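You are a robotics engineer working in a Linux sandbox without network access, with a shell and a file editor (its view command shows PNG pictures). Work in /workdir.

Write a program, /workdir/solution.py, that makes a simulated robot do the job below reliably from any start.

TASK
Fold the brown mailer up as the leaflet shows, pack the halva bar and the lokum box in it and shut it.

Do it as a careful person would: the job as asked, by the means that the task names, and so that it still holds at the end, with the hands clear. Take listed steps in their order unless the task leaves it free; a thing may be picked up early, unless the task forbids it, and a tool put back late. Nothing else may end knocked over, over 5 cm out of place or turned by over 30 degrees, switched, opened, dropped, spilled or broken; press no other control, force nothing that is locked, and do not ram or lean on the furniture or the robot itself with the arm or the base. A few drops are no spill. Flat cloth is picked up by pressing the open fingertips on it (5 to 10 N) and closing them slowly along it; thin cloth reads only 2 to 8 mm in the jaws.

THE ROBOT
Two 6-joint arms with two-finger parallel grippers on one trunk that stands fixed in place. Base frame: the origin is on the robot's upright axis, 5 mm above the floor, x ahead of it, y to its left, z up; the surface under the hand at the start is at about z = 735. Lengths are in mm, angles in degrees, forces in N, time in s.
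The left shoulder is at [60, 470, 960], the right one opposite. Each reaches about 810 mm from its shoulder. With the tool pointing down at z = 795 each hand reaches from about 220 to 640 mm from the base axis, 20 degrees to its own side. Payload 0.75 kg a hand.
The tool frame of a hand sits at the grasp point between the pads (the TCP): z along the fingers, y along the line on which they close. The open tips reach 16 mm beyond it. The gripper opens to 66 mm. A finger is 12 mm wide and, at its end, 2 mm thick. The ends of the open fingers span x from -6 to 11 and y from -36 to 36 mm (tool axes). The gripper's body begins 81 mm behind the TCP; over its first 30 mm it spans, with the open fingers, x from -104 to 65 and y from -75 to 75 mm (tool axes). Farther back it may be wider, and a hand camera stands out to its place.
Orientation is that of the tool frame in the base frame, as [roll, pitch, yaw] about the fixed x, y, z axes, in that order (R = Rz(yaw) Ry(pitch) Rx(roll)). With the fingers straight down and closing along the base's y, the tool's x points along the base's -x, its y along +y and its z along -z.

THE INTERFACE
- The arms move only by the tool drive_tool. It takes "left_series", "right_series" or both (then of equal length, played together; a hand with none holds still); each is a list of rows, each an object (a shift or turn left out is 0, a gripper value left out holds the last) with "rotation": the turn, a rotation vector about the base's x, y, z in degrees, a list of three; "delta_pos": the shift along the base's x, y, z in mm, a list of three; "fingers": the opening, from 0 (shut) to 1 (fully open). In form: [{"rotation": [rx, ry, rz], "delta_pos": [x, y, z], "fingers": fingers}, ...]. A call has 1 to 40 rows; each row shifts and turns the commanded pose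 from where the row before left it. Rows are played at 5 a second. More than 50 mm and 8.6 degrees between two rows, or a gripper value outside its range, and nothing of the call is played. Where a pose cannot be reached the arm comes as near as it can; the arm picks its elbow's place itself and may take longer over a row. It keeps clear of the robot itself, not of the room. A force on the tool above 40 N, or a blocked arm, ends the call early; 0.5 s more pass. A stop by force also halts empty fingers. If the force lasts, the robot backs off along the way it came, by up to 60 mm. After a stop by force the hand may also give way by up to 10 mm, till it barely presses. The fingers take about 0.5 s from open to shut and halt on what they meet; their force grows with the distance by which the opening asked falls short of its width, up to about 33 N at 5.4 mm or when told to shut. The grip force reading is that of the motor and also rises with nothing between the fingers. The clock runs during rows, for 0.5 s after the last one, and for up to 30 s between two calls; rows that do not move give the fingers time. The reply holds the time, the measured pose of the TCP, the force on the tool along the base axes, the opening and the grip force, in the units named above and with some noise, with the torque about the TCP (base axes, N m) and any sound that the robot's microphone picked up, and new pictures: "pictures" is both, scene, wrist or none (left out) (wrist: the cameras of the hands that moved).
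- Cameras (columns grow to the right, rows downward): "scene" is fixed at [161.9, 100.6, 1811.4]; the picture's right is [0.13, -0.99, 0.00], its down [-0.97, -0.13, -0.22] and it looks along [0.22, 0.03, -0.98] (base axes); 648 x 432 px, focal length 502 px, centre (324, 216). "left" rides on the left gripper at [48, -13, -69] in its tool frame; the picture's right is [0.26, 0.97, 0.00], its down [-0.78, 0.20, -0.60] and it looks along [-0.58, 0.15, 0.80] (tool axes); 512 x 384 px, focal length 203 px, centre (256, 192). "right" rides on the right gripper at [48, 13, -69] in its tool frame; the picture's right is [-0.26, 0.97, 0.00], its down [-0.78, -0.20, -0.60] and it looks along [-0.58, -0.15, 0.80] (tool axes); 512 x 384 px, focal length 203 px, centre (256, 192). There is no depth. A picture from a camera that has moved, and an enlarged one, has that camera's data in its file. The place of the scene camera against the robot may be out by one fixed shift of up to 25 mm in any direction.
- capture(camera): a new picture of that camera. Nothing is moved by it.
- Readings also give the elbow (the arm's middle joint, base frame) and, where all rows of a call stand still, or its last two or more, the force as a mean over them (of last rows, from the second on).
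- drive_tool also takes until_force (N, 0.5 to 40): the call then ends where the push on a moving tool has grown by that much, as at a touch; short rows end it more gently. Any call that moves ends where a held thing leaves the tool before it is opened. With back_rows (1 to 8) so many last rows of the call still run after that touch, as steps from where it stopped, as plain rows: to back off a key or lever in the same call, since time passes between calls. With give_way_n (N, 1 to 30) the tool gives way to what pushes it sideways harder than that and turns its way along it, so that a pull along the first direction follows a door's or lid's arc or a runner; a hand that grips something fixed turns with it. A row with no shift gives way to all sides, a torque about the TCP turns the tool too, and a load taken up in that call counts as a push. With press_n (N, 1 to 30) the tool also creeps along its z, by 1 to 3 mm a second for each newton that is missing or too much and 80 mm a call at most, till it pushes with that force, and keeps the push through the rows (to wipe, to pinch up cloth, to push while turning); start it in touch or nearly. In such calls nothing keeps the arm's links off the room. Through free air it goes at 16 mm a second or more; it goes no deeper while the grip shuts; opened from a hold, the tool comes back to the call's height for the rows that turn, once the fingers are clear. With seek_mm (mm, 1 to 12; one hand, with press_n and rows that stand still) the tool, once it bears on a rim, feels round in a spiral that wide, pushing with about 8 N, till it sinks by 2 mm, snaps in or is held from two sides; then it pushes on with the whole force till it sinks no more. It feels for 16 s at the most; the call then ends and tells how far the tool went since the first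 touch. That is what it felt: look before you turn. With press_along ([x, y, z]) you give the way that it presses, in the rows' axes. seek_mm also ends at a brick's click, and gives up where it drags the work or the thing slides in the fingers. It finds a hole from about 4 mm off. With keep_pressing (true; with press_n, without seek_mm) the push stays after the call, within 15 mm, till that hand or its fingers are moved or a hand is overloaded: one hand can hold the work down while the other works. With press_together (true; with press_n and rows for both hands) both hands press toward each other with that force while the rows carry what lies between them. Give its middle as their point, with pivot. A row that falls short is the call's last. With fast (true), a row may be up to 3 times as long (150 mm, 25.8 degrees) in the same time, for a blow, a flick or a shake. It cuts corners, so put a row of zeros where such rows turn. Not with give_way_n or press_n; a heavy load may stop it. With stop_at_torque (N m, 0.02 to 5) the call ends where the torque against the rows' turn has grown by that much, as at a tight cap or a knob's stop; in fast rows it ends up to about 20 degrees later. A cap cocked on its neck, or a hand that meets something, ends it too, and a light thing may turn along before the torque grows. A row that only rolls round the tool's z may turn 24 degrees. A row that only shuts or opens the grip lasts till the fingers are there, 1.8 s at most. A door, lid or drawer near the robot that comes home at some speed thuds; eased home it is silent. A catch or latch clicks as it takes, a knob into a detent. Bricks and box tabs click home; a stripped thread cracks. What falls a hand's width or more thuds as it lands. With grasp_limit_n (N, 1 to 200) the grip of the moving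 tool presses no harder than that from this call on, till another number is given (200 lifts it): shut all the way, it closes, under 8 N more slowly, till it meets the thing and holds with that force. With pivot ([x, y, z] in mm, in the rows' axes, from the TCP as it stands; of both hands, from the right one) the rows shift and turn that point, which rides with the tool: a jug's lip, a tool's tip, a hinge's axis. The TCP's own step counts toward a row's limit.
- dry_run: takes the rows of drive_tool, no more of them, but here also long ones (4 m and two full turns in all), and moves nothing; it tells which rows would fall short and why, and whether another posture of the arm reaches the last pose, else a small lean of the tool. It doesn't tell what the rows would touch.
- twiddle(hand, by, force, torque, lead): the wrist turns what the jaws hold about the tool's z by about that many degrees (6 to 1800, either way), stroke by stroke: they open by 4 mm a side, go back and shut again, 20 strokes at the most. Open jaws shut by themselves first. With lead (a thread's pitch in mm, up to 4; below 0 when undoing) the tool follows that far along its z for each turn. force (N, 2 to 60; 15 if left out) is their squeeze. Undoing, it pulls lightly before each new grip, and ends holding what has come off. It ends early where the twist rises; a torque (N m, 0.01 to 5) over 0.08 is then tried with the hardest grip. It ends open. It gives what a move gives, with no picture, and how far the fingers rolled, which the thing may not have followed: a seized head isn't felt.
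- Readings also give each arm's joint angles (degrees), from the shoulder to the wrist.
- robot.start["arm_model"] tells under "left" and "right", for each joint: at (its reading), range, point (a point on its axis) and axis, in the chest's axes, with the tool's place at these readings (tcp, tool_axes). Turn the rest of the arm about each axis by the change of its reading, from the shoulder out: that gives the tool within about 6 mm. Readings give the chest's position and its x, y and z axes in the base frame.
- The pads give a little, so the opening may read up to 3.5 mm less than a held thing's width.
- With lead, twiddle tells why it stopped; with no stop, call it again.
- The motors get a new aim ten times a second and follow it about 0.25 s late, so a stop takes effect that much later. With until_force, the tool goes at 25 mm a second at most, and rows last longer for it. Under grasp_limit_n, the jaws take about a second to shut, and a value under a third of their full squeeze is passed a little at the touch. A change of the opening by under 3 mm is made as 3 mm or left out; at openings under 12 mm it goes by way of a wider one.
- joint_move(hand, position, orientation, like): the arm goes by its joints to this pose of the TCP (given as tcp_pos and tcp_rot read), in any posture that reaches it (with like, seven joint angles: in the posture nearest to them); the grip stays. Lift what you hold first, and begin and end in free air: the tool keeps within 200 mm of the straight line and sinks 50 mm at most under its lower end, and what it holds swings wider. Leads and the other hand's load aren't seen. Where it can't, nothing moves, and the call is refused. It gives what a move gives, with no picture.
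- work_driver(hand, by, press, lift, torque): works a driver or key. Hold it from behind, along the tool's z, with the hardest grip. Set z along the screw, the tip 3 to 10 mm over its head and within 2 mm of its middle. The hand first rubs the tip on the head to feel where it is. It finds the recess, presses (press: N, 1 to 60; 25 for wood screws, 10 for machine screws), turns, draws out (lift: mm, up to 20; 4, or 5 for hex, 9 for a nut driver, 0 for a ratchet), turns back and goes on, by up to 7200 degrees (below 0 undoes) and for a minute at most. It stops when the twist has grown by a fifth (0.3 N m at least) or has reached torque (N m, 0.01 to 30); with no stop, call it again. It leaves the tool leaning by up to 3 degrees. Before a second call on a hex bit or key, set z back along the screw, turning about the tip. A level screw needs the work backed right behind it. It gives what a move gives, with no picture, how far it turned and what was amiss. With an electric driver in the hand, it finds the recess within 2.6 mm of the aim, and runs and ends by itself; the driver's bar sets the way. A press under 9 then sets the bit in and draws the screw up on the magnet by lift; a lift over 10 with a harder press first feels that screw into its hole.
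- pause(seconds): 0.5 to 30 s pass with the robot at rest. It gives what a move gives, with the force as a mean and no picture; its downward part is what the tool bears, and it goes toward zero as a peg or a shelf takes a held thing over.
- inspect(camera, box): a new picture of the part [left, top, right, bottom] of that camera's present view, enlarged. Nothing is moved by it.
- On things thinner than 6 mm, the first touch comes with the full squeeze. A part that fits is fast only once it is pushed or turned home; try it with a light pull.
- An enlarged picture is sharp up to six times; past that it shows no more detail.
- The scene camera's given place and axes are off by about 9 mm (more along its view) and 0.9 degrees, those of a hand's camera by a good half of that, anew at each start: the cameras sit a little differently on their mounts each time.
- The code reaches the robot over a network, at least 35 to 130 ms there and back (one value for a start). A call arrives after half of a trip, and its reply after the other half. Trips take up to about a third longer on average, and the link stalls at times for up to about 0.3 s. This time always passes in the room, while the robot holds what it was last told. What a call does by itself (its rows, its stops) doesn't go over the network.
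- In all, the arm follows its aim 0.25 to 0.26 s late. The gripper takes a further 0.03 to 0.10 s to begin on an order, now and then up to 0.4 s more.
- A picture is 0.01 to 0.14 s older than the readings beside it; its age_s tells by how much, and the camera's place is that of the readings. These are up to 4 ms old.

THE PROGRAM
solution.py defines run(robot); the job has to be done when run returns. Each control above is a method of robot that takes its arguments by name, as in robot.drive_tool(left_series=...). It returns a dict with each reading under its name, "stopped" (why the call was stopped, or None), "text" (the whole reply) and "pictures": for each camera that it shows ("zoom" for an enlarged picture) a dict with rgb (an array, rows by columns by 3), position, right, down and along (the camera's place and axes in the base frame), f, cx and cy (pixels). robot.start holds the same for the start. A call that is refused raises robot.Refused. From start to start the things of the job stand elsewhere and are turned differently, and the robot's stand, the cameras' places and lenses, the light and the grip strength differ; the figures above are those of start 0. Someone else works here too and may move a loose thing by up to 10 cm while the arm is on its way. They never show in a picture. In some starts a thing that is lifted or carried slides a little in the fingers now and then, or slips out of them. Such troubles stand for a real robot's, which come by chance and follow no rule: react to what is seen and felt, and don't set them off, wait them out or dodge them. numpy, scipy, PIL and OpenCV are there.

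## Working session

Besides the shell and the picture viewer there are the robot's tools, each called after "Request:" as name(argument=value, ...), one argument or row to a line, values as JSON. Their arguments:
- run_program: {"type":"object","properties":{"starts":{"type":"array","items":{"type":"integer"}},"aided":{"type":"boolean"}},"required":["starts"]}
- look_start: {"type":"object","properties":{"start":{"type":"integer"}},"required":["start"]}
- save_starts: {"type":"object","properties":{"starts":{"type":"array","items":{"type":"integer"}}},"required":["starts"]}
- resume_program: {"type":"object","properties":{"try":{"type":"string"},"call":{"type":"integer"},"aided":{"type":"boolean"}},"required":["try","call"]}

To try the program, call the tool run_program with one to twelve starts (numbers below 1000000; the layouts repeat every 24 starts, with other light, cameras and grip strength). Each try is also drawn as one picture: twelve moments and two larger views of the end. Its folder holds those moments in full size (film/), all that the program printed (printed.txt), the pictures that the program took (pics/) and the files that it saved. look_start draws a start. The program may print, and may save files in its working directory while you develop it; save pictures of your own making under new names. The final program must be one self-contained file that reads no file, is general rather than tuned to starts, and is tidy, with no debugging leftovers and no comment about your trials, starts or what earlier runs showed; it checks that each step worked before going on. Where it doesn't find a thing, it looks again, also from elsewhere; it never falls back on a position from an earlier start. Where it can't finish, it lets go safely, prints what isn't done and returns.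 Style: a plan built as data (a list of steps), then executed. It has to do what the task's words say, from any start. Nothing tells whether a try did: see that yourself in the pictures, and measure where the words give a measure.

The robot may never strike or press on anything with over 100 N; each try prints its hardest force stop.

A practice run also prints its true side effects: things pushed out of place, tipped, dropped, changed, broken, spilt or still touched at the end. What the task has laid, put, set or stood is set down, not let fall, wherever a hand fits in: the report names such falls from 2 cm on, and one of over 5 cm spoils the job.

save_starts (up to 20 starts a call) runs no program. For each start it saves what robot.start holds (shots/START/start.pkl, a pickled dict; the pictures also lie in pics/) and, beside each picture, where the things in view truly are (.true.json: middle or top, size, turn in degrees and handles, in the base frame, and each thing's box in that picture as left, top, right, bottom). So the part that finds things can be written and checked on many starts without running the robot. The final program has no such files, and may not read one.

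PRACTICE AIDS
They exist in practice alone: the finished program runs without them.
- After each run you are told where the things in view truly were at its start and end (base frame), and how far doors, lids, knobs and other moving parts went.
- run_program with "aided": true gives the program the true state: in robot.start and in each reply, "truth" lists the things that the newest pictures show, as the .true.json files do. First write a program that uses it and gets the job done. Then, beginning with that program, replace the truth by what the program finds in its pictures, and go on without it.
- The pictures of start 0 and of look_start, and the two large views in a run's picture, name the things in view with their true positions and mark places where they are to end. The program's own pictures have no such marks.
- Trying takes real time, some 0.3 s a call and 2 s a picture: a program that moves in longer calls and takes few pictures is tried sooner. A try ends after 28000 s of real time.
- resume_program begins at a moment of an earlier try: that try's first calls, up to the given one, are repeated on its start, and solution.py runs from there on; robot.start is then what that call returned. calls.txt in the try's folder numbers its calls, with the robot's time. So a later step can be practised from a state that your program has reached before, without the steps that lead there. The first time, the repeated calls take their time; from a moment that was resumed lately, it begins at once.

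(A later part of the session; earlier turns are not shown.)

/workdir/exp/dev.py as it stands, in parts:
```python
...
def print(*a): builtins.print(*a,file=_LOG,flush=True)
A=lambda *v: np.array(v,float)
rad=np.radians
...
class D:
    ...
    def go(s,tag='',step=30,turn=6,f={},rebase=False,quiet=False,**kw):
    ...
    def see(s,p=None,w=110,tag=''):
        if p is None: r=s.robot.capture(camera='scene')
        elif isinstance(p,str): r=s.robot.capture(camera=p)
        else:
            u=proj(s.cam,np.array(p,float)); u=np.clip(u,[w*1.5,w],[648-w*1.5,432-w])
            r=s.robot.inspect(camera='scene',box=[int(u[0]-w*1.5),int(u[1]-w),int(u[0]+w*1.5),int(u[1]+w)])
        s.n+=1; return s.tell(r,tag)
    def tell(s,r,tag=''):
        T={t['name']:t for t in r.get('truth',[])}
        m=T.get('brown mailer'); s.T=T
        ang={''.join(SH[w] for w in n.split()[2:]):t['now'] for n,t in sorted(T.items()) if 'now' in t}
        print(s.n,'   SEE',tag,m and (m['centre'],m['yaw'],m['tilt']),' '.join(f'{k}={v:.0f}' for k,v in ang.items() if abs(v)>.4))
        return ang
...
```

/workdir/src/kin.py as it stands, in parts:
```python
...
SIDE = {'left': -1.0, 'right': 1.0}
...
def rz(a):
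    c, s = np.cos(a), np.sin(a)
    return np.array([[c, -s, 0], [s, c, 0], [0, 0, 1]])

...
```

View /workdir/start0/pics/000_scene.png

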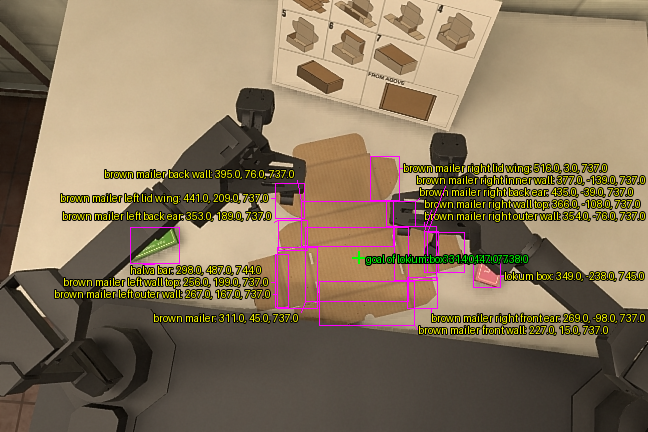

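```bash
cd /workdir && cat exp/e2.py && cat tools/last.sh tools/mont.py tools/common.py && ls view pics runs/004_start16/pics | head -150 && cat runs/012_start16/out.txt | tail -40
```

```text
def run(robot):
    d=D(robot); Z=736.
    X=394; H=-98; z0=734
    d.go('out',right=d.pose('right')[0]+[0,0,50],f={'right':.7}); d.see('right')
    for t in (3,10,30): robot.pause(seconds=t); d.see('right',tag=t)
    arc=lambda a,r: A(X,H+2-r*np.cos(rad(a)),z0+4+r*np.sin(rad(a)))
    d.go(right=(arc(70,85),lean(25,90)),f={'right':0},quiet=True)
    d.go(right=arc(30,75),quiet=True)
    d.settle(right=arc(30,44),n=1)
    for top in (100,120,140,160):
        d.go('arc',right=[(arc(a,44),lean(min(max(25,a-70),45),90)) for a in np.arange(30,top+1,10)],step=8); d.see('right',tag='held')
        if top==120: robot.pause(seconds=20)
        d.go('back',right=[(arc(a,44),lean(min(max(25,a-70),45),90)) for a in np.arange(top,29,-10)],step=8,quiet=True); an=d.see('right',tag='free')
        robot.pause(seconds=10); d.see('right',tag='10s')
    robot.pause(seconds=30); d.see('right',tag='40s')
    robot.pause(seconds=30); d.see('right',tag='70s')
#!/bin/bash
# last.sh [cols] [scale] : print + montage of the last run's pictures
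R=$(ls -d /workdir/runs/* | tail -1); echo $R; cat $R/out.txt
python3 /workdir/tools/mont.py /workdir/view/a.png ${1:-4} ${2:-0.6} $(ls $R/pics/*.png | grep -v /000_ | tail -${3:-24})
import sys
from PIL import Image, ImageDraw
def mont(files, out, cols=3, scale=1.0, labels=None):
    ims=[Image.open(f).convert('RGB') for f in files]
    w=max(i.width for i in ims); h=max(i.height for i in ims)
    w2=int(w*scale);h2=int(h*scale)
    rows=(len(ims)+cols-1)//cols
    M=Image.new('RGB',(w2*cols,h2*rows))
    for k,i in enumerate(ims):
        i=i.resize((int(i.width*scale),int(i.height*scale)),Image.LANCZOS)
        ImageDraw.Draw(i).text((3,3),labels[k] if labels else '/'.join(files[k].split('/')[-3:]),fill=(255,255,0))
        M.paste(i,((k%cols)*w2,(k//cols)*h2))
    M.save(out)
if __name__=='__main__':
    mont(sys.argv[4:],sys.argv[1],int(sys.argv[2]),float(sys.argv[3]))
import sys,json,glob,pickle,os; sys.path.insert(0,'/workdir/src')
import numpy as np, cv2
from PIL import Image
np.set_printoptions(suppress=True,precision=2,linewidth=220)
def loadpic(f):
    c={k:(np.array(v) if isinstance(v,list) else v) for k,v in json.load(open(f[:-4]+'.json')).items()}
    c['rgb']=np.array(Image.open(f).convert('RGB')); return c
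def proj(c,p):
    d=p-c['position']; z=d@c['along']; return np.stack([c['cx']+c['f']*(d@c['right'])/z,c['cy']+c['f']*(d@c['down'])/z],-1)
def truth(s):
    T={}
    for c in ('scene','left','right'):
        for t in json.load(open(f'/workdir/shots/{s}/pics/000_{c}.true.json'))['things']: T[t['name']]=t
    return T
pics:

runs/004_start16/pics:
000_left.json
000_left.png
000_right.json
000_right.png
000_scene.json
000_scene.png
001_scene.json
001_scene.png
002_zoom.json
002_zoom.png
003_zoom.json
003_zoom.png
004_zoom.json
004_zoom.png
005_zoom.json
005_zoom.png
006_zoom.json
006_zoom.png
007_zoom.json
007_zoom.png
118_zoom.json
118_zoom.png
119_zoom.json
119_zoom.png
121_zoom.json
121_zoom.png
122_zoom.json
122_zoom.png
124_zoom.json
124_zoom.png
125_zoom.json
125_zoom.png
128_zoom.json
128_zoom.png
129_zoom.json
129_zoom.png
131_zoom.json
131_zoom.png
132_zoom.json
132_zoom.png
136_zoom.json
136_zoom.png
137_zoom.json
137_zoom.png

view:
a.png
b.png
1 out r [383.5 -88.9 798.7] e[ -3.4  -2.9 -10.4] F[1.6, 1.8, -5.3] w46.2
2    SEE  ([308.0, -8.0, 738.0], -87.0, 0) RbE=55
3    SEE 3 ([308.0, -8.0, 738.0], -87.0, 0) RbE=55
4    SEE 10 ([308.0, -8.0, 738.0], -87.0, 0) RbE=55
5    SEE 30 ([308.0, -8.0, 738.0], -87.0, 0) RbE=55
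9 settle r [ 395.8 -134.5  760. ] e[ 1.8 -0.4 -0. ] F[-4.9, -5.1, 3.1] w0.0
10 arc r [397.6 -82.7 781.5] e[3.6 5.7 0.1] F[0.3, 0.9, 3.1] w0.0
11    SEE held ([308.0, -8.0, 738.0], -87.0, 0) RbE=108
13    SEE free ([308.0, -8.0, 738.0], -87.0, 0) RbE=58
14    SEE 10s ([309.0, -8.0, 738.0], -87.0, 0) RbE=58
15 arc r [396.9 -68.8 777.9] e[2.9 5.2 1.8] F[1.3, 0.7, 3.9] w0.0
16    SEE held ([309.0, -8.0, 738.0], -87.0, 0) RbE=121
18    SEE free ([309.0, -8.0, 738.0], -87.0, 0) RbE=71
19    SEE 10s ([309.0, -8.0, 738.0], -87.0, 0) RbE=71
20 arc r [397.8 -62.8 764.4] e[ 3.8 -0.5 -1.9] F[-4.7, -4.8, 4.9] w0.0
21    SEE held ([309.0, -9.0, 738.0], -87.0, 0) RbE=136
23    SEE free ([309.0, -9.0, 738.0], -87.0, 0) RbE=76
24    SEE 10s ([309.0, -9.0, 738.0], -87.0, 0) RbE=76
25 arc r [392.6 -45.3 758.6] e[-1.4  9.4  5.5] F[-3.5, 0.2, 7.1] w0.0
26    SEE held ([309.0, -9.0, 738.0], -87.0, 0) RbE=150
28    SEE free ([309.0, -10.0, 738.0], -87.0, 0) RbE=40
29    SEE 10s ([309.0, -10.0, 738.0], -87.0, 0) RbE=39
30    SEE 40s ([309.0, -10.0, 738.0], -87.0, 0) RbE=39
31    SEE 70s ([309.0, -10.0, 738.0], -87.0, 0) RbE=39
```

```bash
cd /workdir && R=runs/004_start16/pics; python3 tools/mont.py view/a.png 3 0.8 $R/118_zoom.png $R/121_zoom.png $R/124_zoom.png $R/128_zoom.png $R/131_zoom.png $R/136_zoom.png; ls runs/003_start5/pics | head -30; python3 tools/mont.py view/b.png 2 1 $R/002_zoom.png $R/003_zoom.png $R/004_zoom.png $R/005_zoom.png
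```

```text
000_left.json
000_left.png
000_right.json
000_right.png
000_scene.json
000_scene.png
001_left.json
001_left.png
001_right.json
001_right.png
001_scene.json
001_scene.png
002_zoom.json
002_zoom.png
003_zoom.json
003_zoom.png
004_zoom.json
004_zoom.png
005_zoom.json
005_zoom.png
006_zoom.json
006_zoom.png
007_zoom.json
007_zoom.png
008_zoom.json
008_zoom.png
009_zoom.json
009_zoom.png
010_zoom.json
010_zoom.png
```

View /workdir/view/a.png

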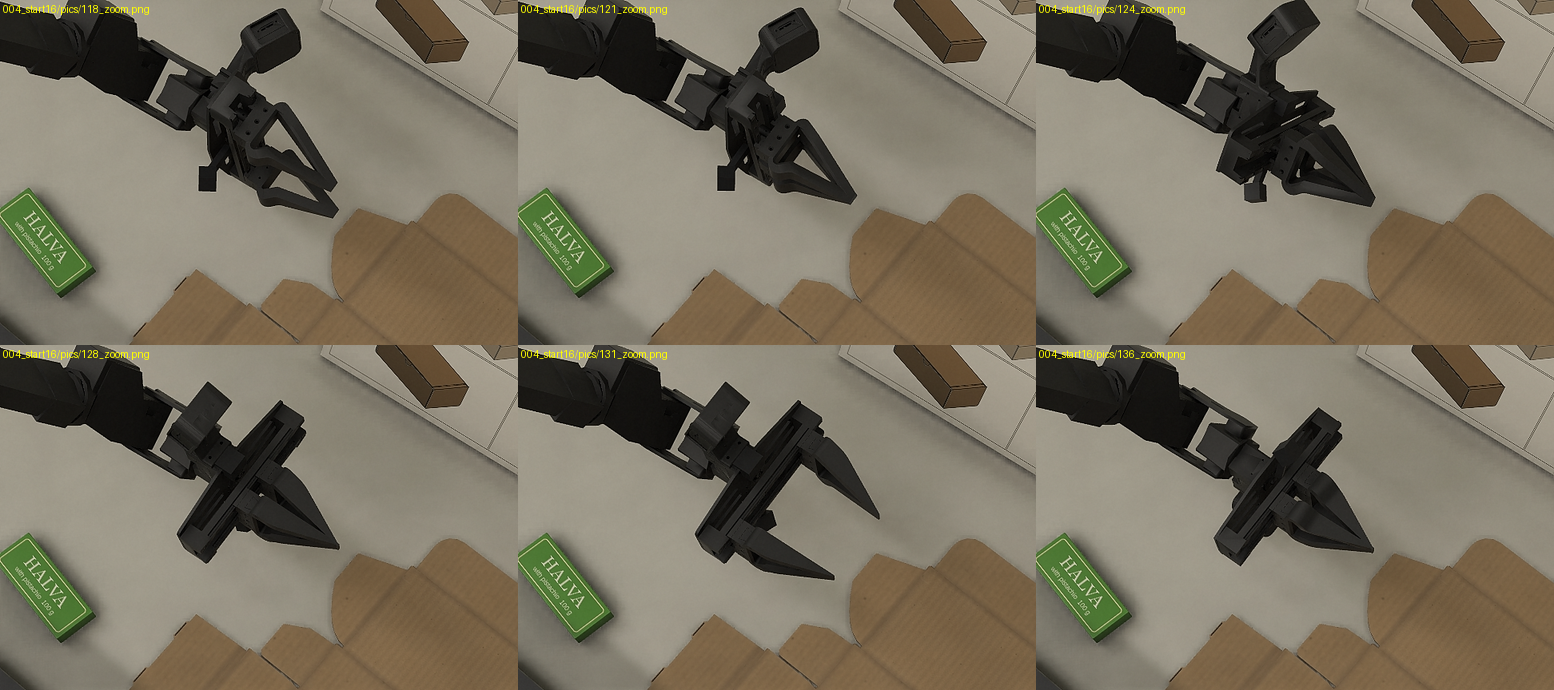

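View /workdir/view/b.png

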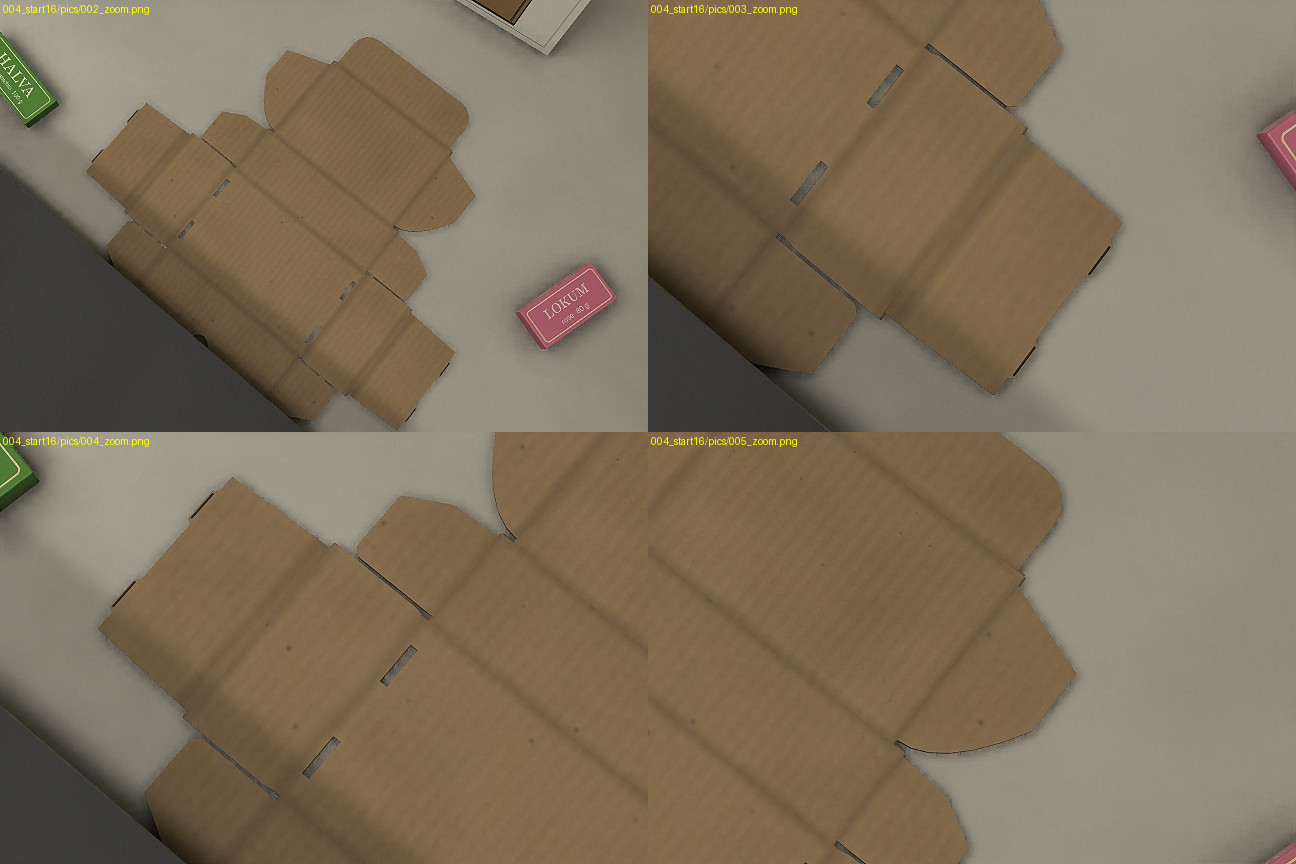

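```bash
cd /workdir && python3 -c "
import json
d=json.load(open('shots/0/pics/000_scene.true.json'))
print(d.keys())
for t in d['things']:
    if 'lokum' in t['name'] or t['name'] in('brown mailer','brown mailer front wall','brown mailer lid'): print(t)
print({k:v for k,v in d.items() if k!='things'})
"; cat tools/an3.py | head -60; R=runs/003_start5/pics; python3 tools/mont.py view/a.png 3 0.8 $R/001_left.png $R/001_right.png $R/002_zoom.png $R/003_zoom.png $R/004_zoom.png $R/005_zoom.png
```

```text
dict_keys(['time_s', 'things'])
{'name': 'brown mailer', 'centre': [311.0, 45.0, 737.0], 'size': [196.0, 118.0, 3.0], 'yaw': -70.0, 'tilt': 0, 'foot_top_z': [735.0, 738.0], 'box': [305, 227, 408, 301]}
{'name': 'lokum box', 'centre': [349.0, -238.0, 745.0], 'size': [100.0, 48.0, 19.0], 'yaw': -11.0, 'tilt': 0, 'foot_top_z': [735.0, 754.0], 'box': [473, 260, 500, 287]}
{'name': 'brown mailer front wall', 'centre': [227.0, 15.0, 737.0], 'moves': 'turns', 'axis': [-0.34, 0.94, 0.0], 'pivot': [255.0, 25.0, 737.0], 'now': 0.0, 'shut_open': [90.0, 0.0], 'box': [319, 281, 414, 325]}
{'time_s': 0.0}
import sys,pickle; sys.path.insert(0,'/workdir/src')
from kin import *
from scipy.optimize import least_squares
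np.set_printoptions(suppress=True,precision=3,linewidth=220,floatmode='fixed',sign=' ')
L=pickle.load(open('runs/004_start16/log.pkl','rb'))
def pose(r,h): return np.array(r[h+'_tcp_pos']), Rotation.from_euler('xyz',r[h+'_tcp_rot'],degrees=True).as_matrix()
def jac(h,q):
    p,R=forward(h,q); J=np.zeros((6,6))
    for j in range(6):
        p2,R2=forward(h,q+1e-5*np.eye(6)[j]); J[:3,j]=(p2-p)/1e-5/1000; J[3:,j]=Rotation.from_matrix(R2@R.T).as_rotvec()/1e-5
    return J
rows=[]
for h in SIDE:
  pr=None
  for i,e in enumerate(L):
    r=e['r']; q=np.radians(np.delete(r[h+'_joint angles'],2)); p,R=pose(r,h)
    J=jac(h,q); w=np.r_[r[h+'_ft_force'],r[h+'_ft_torque']]
    cur=(J,w,p,R,e['cmd'][h])
    if pr is not None and np.abs(e['cmd'][h][0]-pr[4][0]).sum()>0 and not(h=='right' and i==72):
        dc=e['cmd'][h][0]-pr[4][0]; dR=e['cmd'][h][1]@pr[4][1].T
        rows.append((pr[0],pr[1],J,w,p-pr[2]-dc,np.degrees(Rotation.from_matrix(R@(dR@pr[3]).T).as_rotvec()),i,h))
    pr=cur
def mA(J,w,x):
    t=J.T@w; return J@(t*x[:6])
def mB(J,w,x):
    t=np.r_[np.linalg.solve(J[:3,:3],J[:3]@J[:3].T@w[:3]),0,0,0]; return J@(t*x[:6])
def mC(J,w,x):
    t=J[:3].T@w[:3]; t2=J[3:].T@w[3:]; return J@(t*x[:6]+t2*x[6:])
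for m in (mA,mB,mC):
    def f(x): return np.concatenate([(m(J,w,x)-m(J0,w0,x))[:3]*1000-dp for J0,w0,J,w,dp,dr,*_ in rows])
    s=least_squares(f,np.ones(12)*.005,loss='soft_l1'); print(m.__name__,1/s.x,s.fun.reshape(-1,3)[49:].std(0),np.std([r[4] for r in rows[49:]],0))
print(np.std([r[5] for r in rows[49:]],0))
```

View /workdir/view/a.png

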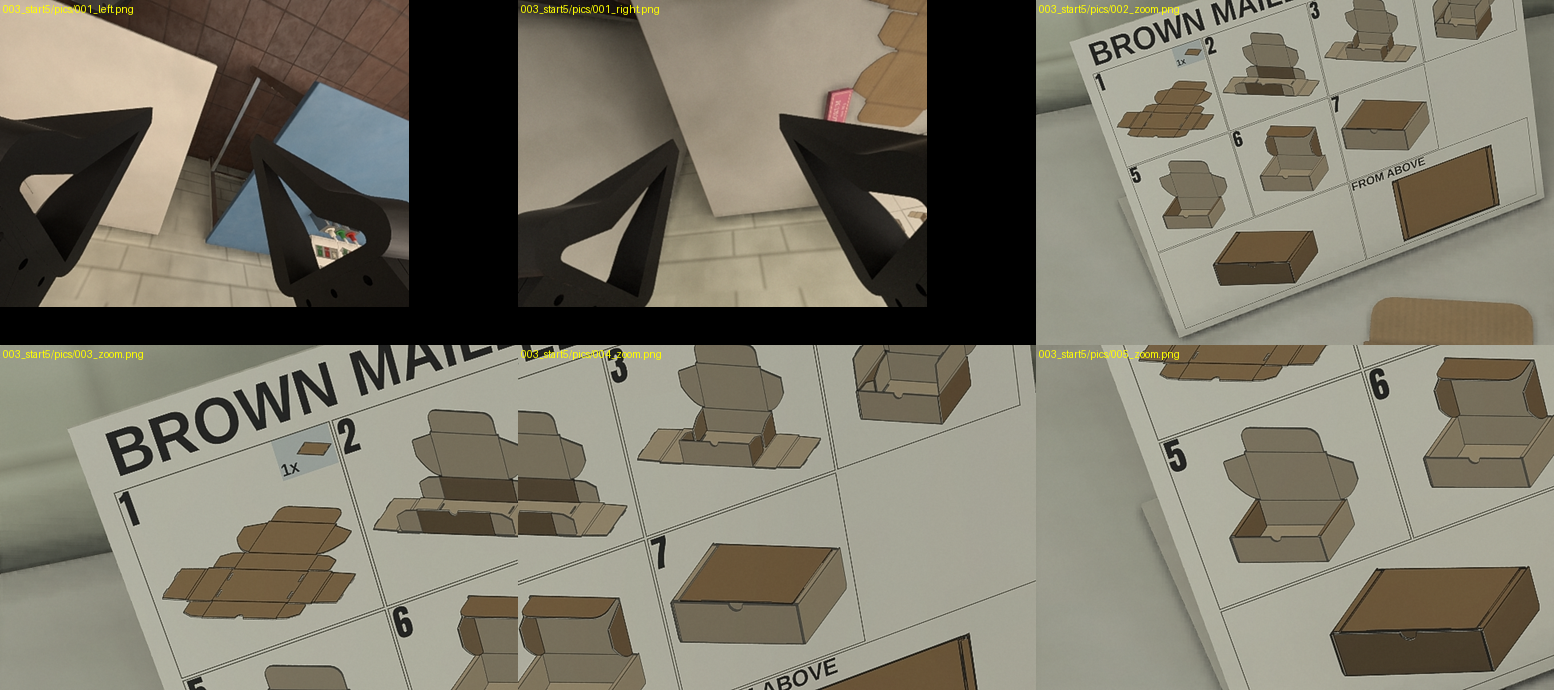

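```bash
cd /workdir && cat > exp/e3.py <<'EOF'
DOWN=np.diag([-1.,1,-1])
def ori(tilt,az,roll):
    # body displaced toward azimuth az
    return Rotation.from_rotvec(rad(tilt)*A(-np.sin(rad(az)),np.cos(rad(az)),0)).as_matrix()@rz(rad(roll))@DOWN
def run(robot):
    d=D(robot); d.tell(robot.start); c=np.array(d.T['brown mailer']['centre'])
    park={h:A(330,-400*SIDE[h],930) for h in SIDE}
    d.go('park',left=(park['left'],DOWN),right=(park['right'],DOWN),step=45)
    d.see(); d.see(c+[60,0,0],w=130)
    for h in SIDE:
        s=SIDE[h]; prev=A(0,0,0)
        for off,t,az,ro in [((0,0,90),0,0,0),((0,-100,70),0,0,0),((0,-100,70),45,-90,0),((0,-100,70),30,90,0),((0,-60,70),35,180,0),((-40,-130,70),25,0,0),
                 ((0,-100,70),0,0,90),((0,-100,70),40,-90,90),((40,-100,70),0,0,180),((40,-100,70),40,-90,180),((0,-30,70),0,0,-80),((0,0,90),0,0,0)]:
            p=A(330,0,c[2])+A(off[0],off[1]*s,off[2]); v=A(t*np.cos(rad(az)),s*t*np.sin(rad(az)),s*ro)
            p0=d.cmd[h][0]; way=[]
            for k in np.linspace(0,1,5)[1:]:
                u=prev+(v-prev)*k; way.append((p0+(p-p0)*k,ori(np.hypot(*u[:2]),np.degrees(np.arctan2(u[1],u[0])),u[2])))
            prev=v
            d.go(f'{t},{az},{ro}',step=45,turn=8,**{h:way+[way[-1]]*2},pictures='wrist')
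        d.go('park',step=45,**{h:(park[h],DOWN)})
    d.go('back',right=[(A(350,-250,900),ori(0,0,45)),(A(350,-250,880),ori(0,0,90)),(A(350,-250,830),ori(25,-35,145))],pictures='wrist')
    pickle.dump(d.log,open('log.pkl','wb'))
EOF
cat src/kin.py exp/dev.py exp/e3.py > solution.py
```

```text
(no output)
```

Request:
run_program(
  starts=[16,0,3],
  aided=true,
)

```text
start 16: the program ran to its end; ended at 96 s after 30 calls; force stops 0; side effects: none; picture: runs/013_start16/film.png
truly, at the start (base frame, mm): brown mailer middle [293.0, -2.0, 738.0], turned -90.0 degrees; halva bar middle [266.0, 358.0, 745.0], turned -101.0 degrees; brown mailer inside top [297.0, -2.0, 739.0], turned -90.0 degrees; lokum box middle [466.0, -291.0, 746.0], turned -17.0 degrees; brown mailer right back ear middle [382.0, -123.0, 738.0], turned to 0.0 degrees (shut 90.0, open 0.0); brown mailer right outer wall middle [293.0, -131.0, 738.0], turned to -0.0 degrees (shut 90.0, open 0.0); brown mailer right wall top middle [294.0, -165.0, 738.0], turned to 0.0 degrees (shut 90.0, open 0.0); brown mailer right inner wall middle [294.0, -199.0, 738.0], turned to 0.0 degrees (shut 90.0, open 0.0); brown mailer back wall middle [382.0, -2.0, 738.0], turned to -0.0 degrees (shut 90.0, open 0.0); brown mailer right front ear middle [205.0, -124.0, 738.0], turned to -0.0 degrees (shut 90.0, open 0.0); brown mailer right lid wing middle [472.0, -111.0, 738.0], turned to 0.0 degrees (shut 90.0, open 0.0); brown mailer lid middle [470.0, -2.0, 738.0], turned to -0.0 degrees (shut 90.0, open 0.0); brown mailer front wall middle [204.0, -3.0, 738.0], turned to 0.0 degrees (shut 90.0, open 0.0); brown mailer left back ear middle [380.0, 119.0, 738.0], turned to 0.0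 degrees (shut 90.0, open 0.0); brown mailer left outer wall middle [292.0, 127.0, 738.0], turned to -0.0 degrees (shut 90.0, open 0.0); brown mailer left wall top middle [292.0, 160.0, 738.0], turned to 0.0 degrees (shut 90.0, open 0.0)
truly, at the end (base frame, mm): brown mailer middle [293.0, -2.0, 738.0], turned -90.0 degrees; halva bar middle [266.0, 358.0, 745.0], turned -101.0 degrees; brown mailer inside top [297.0, -2.0, 739.0], turned -90.0 degrees; lokum box middle [466.0, -291.0, 746.0], turned -17.0 degrees; brown mailer right inner wall middle [294.0, -199.0, 738.0], turned to 0.0 degrees (shut 90.0, open 0.0); brown mailer right wall top middle [294.0, -165.0, 738.0], turned to 0.0 degrees (shut 90.0, open 0.0); brown mailer right back ear middle [382.0, -123.0, 738.0], turned to 0.0 degrees (shut 90.0, open 0.0); brown mailer right outer wall middle [293.0, -131.0, 738.0], turned to -0.0 degrees (shut 90.0, open 0.0); brown mailer right lid wing middle [472.0, -111.0, 738.0], turned to 0.0 degrees (shut 90.0, open 0.0); brown mailer right front ear middle [205.0, -124.0, 738.0], turned to -0.0 degrees (shut 90.0, open 0.0); brown mailer back wall middle [382.0, -2.0, 738.0], turned to -0.0 degrees (shut 90.0, open 0.0); brown mailer left inner wall middle [292.0, 194.0, 738.0], turned to 0.0 degrees (shut 90.0, open 0.0); brown mailer lid middle [470.0, -2.0, 738.0], turned to -0.0 degrees (shut 90.0, open 0.0); brown mailer front wall middle [204.0, -3.0, 738.0], turned to 0.0 degrees (shut 90.0, open 0.0); brown mailer left wall top middle [292.0, 160.0, 738.0], turned to 0.0 degrees (shut 90.0, open 0.0); brown mailer tuck flap middle [554.0, -1.0, 738.0], turned to -0.0 degrees (shut 90.0, open 0.0)
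truly, parts that move: brown mailer right back ear turns from 90 (shut) to 0 (open) degrees: 0 at the start, 0 to 0 on the way, 0 at the end; brown mailer right outer wall turns from 90 (shut) to 0 (open) degrees: -0 at the start, -0 to -0 on the way, -0 at the end; brown mailer right wall top turns from 90 (shut) to 0 (open) degrees: 0 at the start, 0 to 0 on the way, 0 at the end; brown mailer right inner wall turns from 90 (shut) to 0 (open) degrees: 0 at the start, 0 to 0 on the way, 0 at the end; brown mailer back wall turns from 90 (shut) to 0 (open) degrees: -0 at the start, -0 to -0 on the way, -0 at the end; brown mailer right front ear turns from 90 (shut) to 0 (open) degrees: -0 at the start, -0 to -0 on the way, -0 at the end; brown mailer right lid wing turns from 90 (shut) to 0 (open) degrees: 0 at the start, 0 to 0 on the way, 0 at the end; brown mailer lid turns from 90 (shut) to 0 (open) degrees: -0 at the start, -0 to -0 on the way, -0 at the end

start 0: the program ran to its end; ended at 93 s after 30 calls; force stops 0; side effects: none; picture: runs/013_start0/film.png
truly, at the start (base frame, mm): brown mailer middle [311.0, 45.0, 737.0], turned -70.0 degrees; halva bar middle [298.0, 487.0, 744.0], turned -60.0 degrees; brown mailer inside top [314.0, 47.0, 738.0], turned -70.0 degrees; lokum box middle [349.0, -238.0, 745.0], turned -11.0 degrees; brown mailer right outer wall middle [354.0, -76.0, 737.0], turned to -0.0 degrees (shut 90.0, open 0.0); brown mailer right wall top middle [366.0, -108.0, 737.0], turned to 0.0 degrees (shut 90.0, open 0.0); brown mailer right back ear middle [435.0, -39.0, 737.0], turned to 0.0 degrees (shut 90.0, open 0.0); brown mailer right front ear middle [269.0, -98.0, 737.0], turned to -0.0 degrees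 (shut 90.0, open 0.0); brown mailer right inner wall middle [377.0, -139.0, 737.0], turned to 0.0 degrees (shut 90.0, open 0.0); brown mailer back wall middle [395.0, 76.0, 737.0], turned to -0.0 degrees (shut 90.0, open 0.0); brown mailer front wall middle [227.0, 15.0, 737.0], turned to 0.0 degrees (shut 90.0, open 0.0); brown mailer right lid wing middle [516.0, 3.0, 737.0], turned to 0.0 degrees (shut 90.0, open 0.0); brown mailer left back ear middle [353.0, 189.0, 737.0], turned to 0.0 degrees (shut 90.0, open 0.0); brown mailer left lid wing middle [441.0, 209.0, 737.0], turned to 0.0 degrees (shut 90.0, open 0.0); brown mailer left wall top middle [256.0, 199.0, 737.0], turned to 0.0 degrees (shut 90.0, open 0.0); brown mailer left outer wall middle [267.0, 167.0, 737.0], turned to -0.0 degrees (shut 90.0, open 0.0)
truly, at the end (base frame, mm): brown mailer middle [311.0, 45.0, 737.0], turned -70.0 degrees; halva bar middle [298.0, 487.0, 744.0], turned -60.0 degrees; brown mailer inside top [314.0, 47.0, 738.0], turned -70.0 degrees; lokum box middle [349.0, -238.0, 745.0], turned -11.0 degrees; brown mailer right inner wall middle [377.0, -139.0, 737.0], turned to 0.0 degrees (shut 90.0, open 0.0); brown mailer right wall top middle [366.0, -108.0, 737.0], turned to 0.0 degrees (shut 90.0, open 0.0); brown mailer right front ear middle [269.0, -98.0, 737.0], turned to -0.0 degrees (shut 90.0, open 0.0); brown mailer right outer wall middle [354.0, -76.0, 737.0], turned to -0.0 degrees (shut 90.0, open 0.0); brown mailer right back ear middle [435.0, -39.0, 737.0], turned to 0.0 degrees (shut 90.0, open 0.0); brown mailer left inner wall middle [244.0, 230.0, 737.0], turned to 0.0 degrees (shut 90.0, open 0.0); brown mailer left back ear middle [353.0, 189.0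, 737.0], turned to 0.0 degrees (shut 90.0, open 0.0); brown mailer left wall top middle [256.0, 199.0, 737.0], turned to 0.0 degrees (shut 90.0, open 0.0); brown mailer left lid wing middle [441.0, 209.0, 737.0], turned to 0.0 degrees (shut 90.0, open 0.0); brown mailer front wall middle [227.0, 15.0, 737.0], turned to 0.0 degrees (shut 90.0, open 0.0); brown mailer left outer wall middle [267.0, 167.0, 737.0], turned to -0.0 degrees (shut 90.0, open 0.0); brown mailer right lid wing middle [516.0, 3.0, 737.0], turned to 0.0 degrees (shut 90.0, open 0.0)
truly, parts that move: brown mailer right outer wall turns from 90 (shut) to 0 (open) degrees: -0 at the start, -0 to -0 on the way, -0 at the end; brown mailer right wall top turns from 90 (shut) to 0 (open) degrees: 0 at the start, 0 to 0 on the way, 0 at the end; brown mailer right back ear turns from 90 (shut) to 0 (open) degrees: 0 at the start, 0 to 0 on the way, 0 at the end; brown mailer right front ear turns from 90 (shut) to 0 (open) degrees: -0 at the start, -0 to -0 on the way, -0 at the end; brown mailer right inner wall turns from 90 (shut) to 0 (open) degrees: 0 at the start, 0 to 0 on the way, 0 at the end; brown mailer back wall turns from 90 (shut) to 0 (open) degrees: -0 at the start, -0 to -0 on the way, -0 at the end; brown mailer front wall turns from 90 (shut) to 0 (open) degrees: 0 at the start, 0 to 0 on the way, 0 at the end; brown mailer right lid wing turns from 90 (shut) to 0 (open) degrees: 0 at the start, 0 to 0 on the way, 0 at the end

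start 3: the program ran to its end; ended at 93 s after 30 calls; force stops 0; side effects: none; picture: runs/013_start3/film.png
truly, at the start (base frame, mm): brown mailer middle [310.0, 43.0, 745.0], turned -81.0 degrees; halva bar middle [455.0, 352.0, 753.0], turned 133.0 degrees; brown mailer inside top [314.0, 44.0, 747.0], turned -81.0 degrees; lokum box middle [572.0, -127.0, 753.0], turned 166.0 degrees; brown mailer left back ear middle [377.0, 177.0, 745.0], turned to 0.0 degrees (shut 90.0, open 0.0); brown mailer left outer wall middle [289.0, 170.0, 745.0], turned to -0.0 degrees (shut 90.0, open 0.0); brown mailer left wall top middle [283.0, 204.0, 745.0], turned to 0.0 degrees (shut 90.0, open 0.0); brown mailer left inner wall middle [277.0, 237.0, 745.0], turned to 0.0 degrees (shut 90.0, open 0.0); brown mailer left lid wing middle [468.0, 181.0, 745.0], turned to 0.0 degrees (shut 90.0, open 0.0); brown mailer back wall middle [398.0, 58.0, 745.0], turned to -0.0 degrees (shut 90.0, open 0.0); brown mailer right front ear middle [243.0, -91.0, 745.0], turned to -0.0 degrees (shut 90.0, open 0.0); brown mailer right outer wall middle [331.0, -84.0, 745.0], turned to -0.0 degrees (shut 90.0, open 0.0); brown mailer right wall top middle [337.0, -117.0, 745.0], turned to 0.0 degrees (shut 90.0, open 0.0); brown mailer lid middle [485.0, 73.0, 745.0], turned to -0.0 degrees (shut 90.0, open 0.0); brown mailer left front ear middle [203.0, 148.0, 745.0], turned to -0.0 degrees (shut 90.0, open 0.0); brown mailer right inner wall middle [342.0, -150.0, 745.0], turned to 0.0 degrees (shut 90.0, open 0.0)
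truly, at the end (base frame, mm): brown mailer middle [310.0, 43.0, 745.0], turned -81.0 degrees; halva bar middle [455.0, 352.0, 753.0], turned 133.0 degrees; brown mailer inside top [314.0, 44.0, 747.0], turned -81.0 degrees; lokum box middle [572.0, -127.0, 753.0], turned 166.0 degrees; brown mailer right inner wall middle [342.0, -150.0, 745.0], turned to 0.0 degrees (shut 90.0, open 0.0); brown mailer right wall top middle [337.0, -117.0, 745.0], turned to 0.0 degrees (shut 90.0, open 0.0); brown mailer right outer wall middle [331.0, -84.0, 745.0], turned to -0.0 degrees (shut 90.0, open 0.0); brown mailer right front ear middle [243.0, -91.0, 745.0], turned to -0.0 degrees (shut 90.0, open 0.0); brown mailer right back ear middle [417.0, -62.0, 745.0], turned to 0.0 degrees (shut 90.0, open 0.0); brown mailer left inner wall middle [277.0, 237.0, 745.0], turned to 0.0 degrees (shut 90.0, open 0.0); brown mailer left wall top middle [283.0, 204.0, 745.0], turned to 0.0 degrees (shut 90.0, open 0.0); brown mailer right lid wing middle [504.0, -35.0, 745.0], turned to 0.0 degrees (shut 90.0, open 0.0); brown mailer left back ear middle [377.0, 177.0, 745.0], turned to 0.0 degrees (shut 90.0, open 0.0); brown mailer left outer wall middle [289.0, 170.0, 745.0], turned to -0.0 degrees (shut 90.0, open 0.0); brown mailer front wall middle [222.0, 29.0, 745.0], turned to 0.0 degrees (shut 90.0, open 0.0); brown mailer left lid wing middle [468.0, 181.0, 745.0], turned to 0.0 degrees (shut 90.0, open 0.0)
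truly, parts that move: brown mailer left back ear turns from 90 (shut) to 0 (open) degrees: 0 at the start, 0 to 0 on the way, 0 at the end; brown mailer left outer wall turns from 90 (shut) to 0 (open) degrees: -0 at the start, -0 to -0 on the way, -0 at the end; brown mailer left wall top turns from 90 (shut) to 0 (open) degrees: 0 at the start, 0 to 0 on the way, 0 at the end; brown mailer left inner wall turns from 90 (shut) to 0 (open) degrees: 0 at the start, 0 to 0 on the way, 0 at the end; brown mailer left lid wing turns from 90 (shut) to 0 (open) degrees: 0 at the start, 0 to 0 on the way, 0 at the end; brown mailer back wall turns from 90 (shut) to 0 (open) degrees: -0 at the start, -0 to -0 on the way, -0 at the end; brown mailer right front ear turns from 90 (shut) to 0 (open) degrees: -0 at the start, -0 to -0 on the way, -0 at the end; brown mailer right outer wall turns from 90 (shut) to 0 (open) degrees: -0 at the start, -0 to -0 on the way, -0 at the end
```

```bash
cd /workdir; ls runs; tools/last.sh 6 0.5 28
```

```text
003_start5
004_start16
005_start16
006_start16
007_start16
008_start16
009_start16
010_start16
011_start16
012_start16
013_start0
013_start16
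013_start3
/workdir/runs/013_start3
0    SEE  ([310.0, 43.0, 745.0], -81.0, 0) 
1 park l [330.  399.3 934.6] e[ 0.  -0.7  4.6] F[6.8, -2.9, 0.3] w66.1 r [ 327.1 -398.7  935.1] e[-2.9  1.3  5.1] F[6.4, 1.7, 1.0] w66.1
2    SEE  ([310.0, 43.0, 745.0], -81.0, 0) 
3    SEE  ([310.0, 43.0, 745.0], -81.0, 0) 
4 0,0,0 l [328.3   8.1 833.7] e[-1.7  8.1 -1.3] F[-5.7, 12.2, 1.1] w66.1
5 0,0,0 l [329.2 105.2 810.1] e[-0.8  5.2 -4.9] F[6.6, -8.4, -2.7] w66.1
6 45,-90,0 l [329.5  99.2 820.4] e[-0.5 -0.8  5.4] F[0.6, -1.7, 3.6] w66.1
7 30,90,0 l [329.5 104.9 816.3] e[-0.5  4.9  1.3] F[-5.6, 11.8, 1.6] w66.1
8 35,180,0 l [330.1  66.  808.1] e[ 0.1  6.  -6.9] F[3.8, -9.2, -4.4] w66.1
9 25,0,0 l [286.8 133.6 816.8] e[-3.2  3.6  1.8] F[-7.1, 6.1, 1.0] w66.1
10 0,0,90 l [329.2 105.3 808. ] e[-0.8  5.3 -7. ] F[6.7, -7.6, -3.8] w66.1
11 40,-90,90 l [328.6 101.4 813.9] e[-1.4  1.4 -1.1] F[4.7, -3.9, -2.2] w66.1
12 0,0,180 l [368.3 106.4 815.2] e[-1.7  6.4  0.2] F[-6.9, 7.6, 1.0] w66.1
   ! ['left hand out of reach, approached as far as the arm can: row 8 (row 8: joint 6 at its end (1 is at the shoulder); short by 3.0 mm and 5.0 degrees)']
13 40,-90,180 l [366.1 102.1 810.3] e[-3.9  2.1 -4.7] F[5.7, -4.8, -4.3] w66.1
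14 0,0,-80 l [331.1  34.1 817.2] e[1.1 4.1 2.2] F[-4.8, 10.0, 1.5] w66.1
15 0,0,0 l [326.4  -0.9 836.9] e[-3.6 -0.9  1.9] F[-7.0, 9.7, 0.2] w66.1
16 park l [331.5 394.9 939.2] e[ 1.5 -5.1  9.2] F[7.2, -1.6, -0.1] w66.1
17 0,0,0 r [325.7  -6.9 835.6] e[-4.3 -6.9  0.6] F[-6.6, -12.5, 0.0] w66.1
18 0,0,0 r [ 326.6 -102.4  809.8] e[-3.4 -2.4 -5.2] F[6.8, 8.5, -3.5] w66.1
19 45,-90,0 r [ 328.  -100.6  822.9] e[-2.  -0.6  7.9] F[1.4, 1.0, 3.2] w66.1
20 30,90,0 r [ 327.7 -106.1  817.8] e[-2.3 -6.1  2.8] F[-7.1, -12.0, 1.7] w66.1
21 35,180,0 r [329.2 -64.5 810.3] e[-0.8 -4.5 -4.7] F[2.9, 10.1, -3.7] w66.1
22 25,0,0 r [ 285.4 -134.6  819.3] e[-4.6 -4.6  4.3] F[-5.5, -7.1, 1.5] w66.1
23 0,0,90 r [ 327.7 -107.6  808.7] e[-2.3 -7.6 -6.3] F[3.6, 4.1, -3.5] w66.1
24 40,-90,90 r [ 328.1 -102.6  816.8] e[-1.9 -2.6  1.8] F[3.2, 3.4, -0.9] w66.1
25 0,0,180 r [ 366.5 -107.5  817.3] e[-3.5 -7.5  2.3] F[-6.8, -8.1, 0.5] w66.1
   ! ['right hand out of reach, approached as far as the arm can: row 8 (row 8: joint 6 at its end (1 is at the shoulder); short by 2.0 mm and 5.0 degrees)']
26 40,-90,180 r [ 366.  -102.   812.5] e[-4.  -2.  -2.5] F[7.2, 6.0, -5.3] w66.1
27 0,0,-80 r [329.3 -34.3 818.2] e[-0.7 -4.3  3.2] F[-5.8, -10.6, 2.1] w66.1
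28 0,0,0 r [325.1  -0.9 837.8] e[-4.9 -0.9  2.8] F[-7.6, -10.2, 0.9] w66.1
29 park r [ 330.5 -393.7  936.7] e[0.5 6.3 6.7] F[7.1, 1.2, 0.9] w66.1
30 back r [ 343.6 -251.9  837.6] e[-6.4 -1.9  7.6] F[-7.8, -3.2, 0.8] w66.1
```

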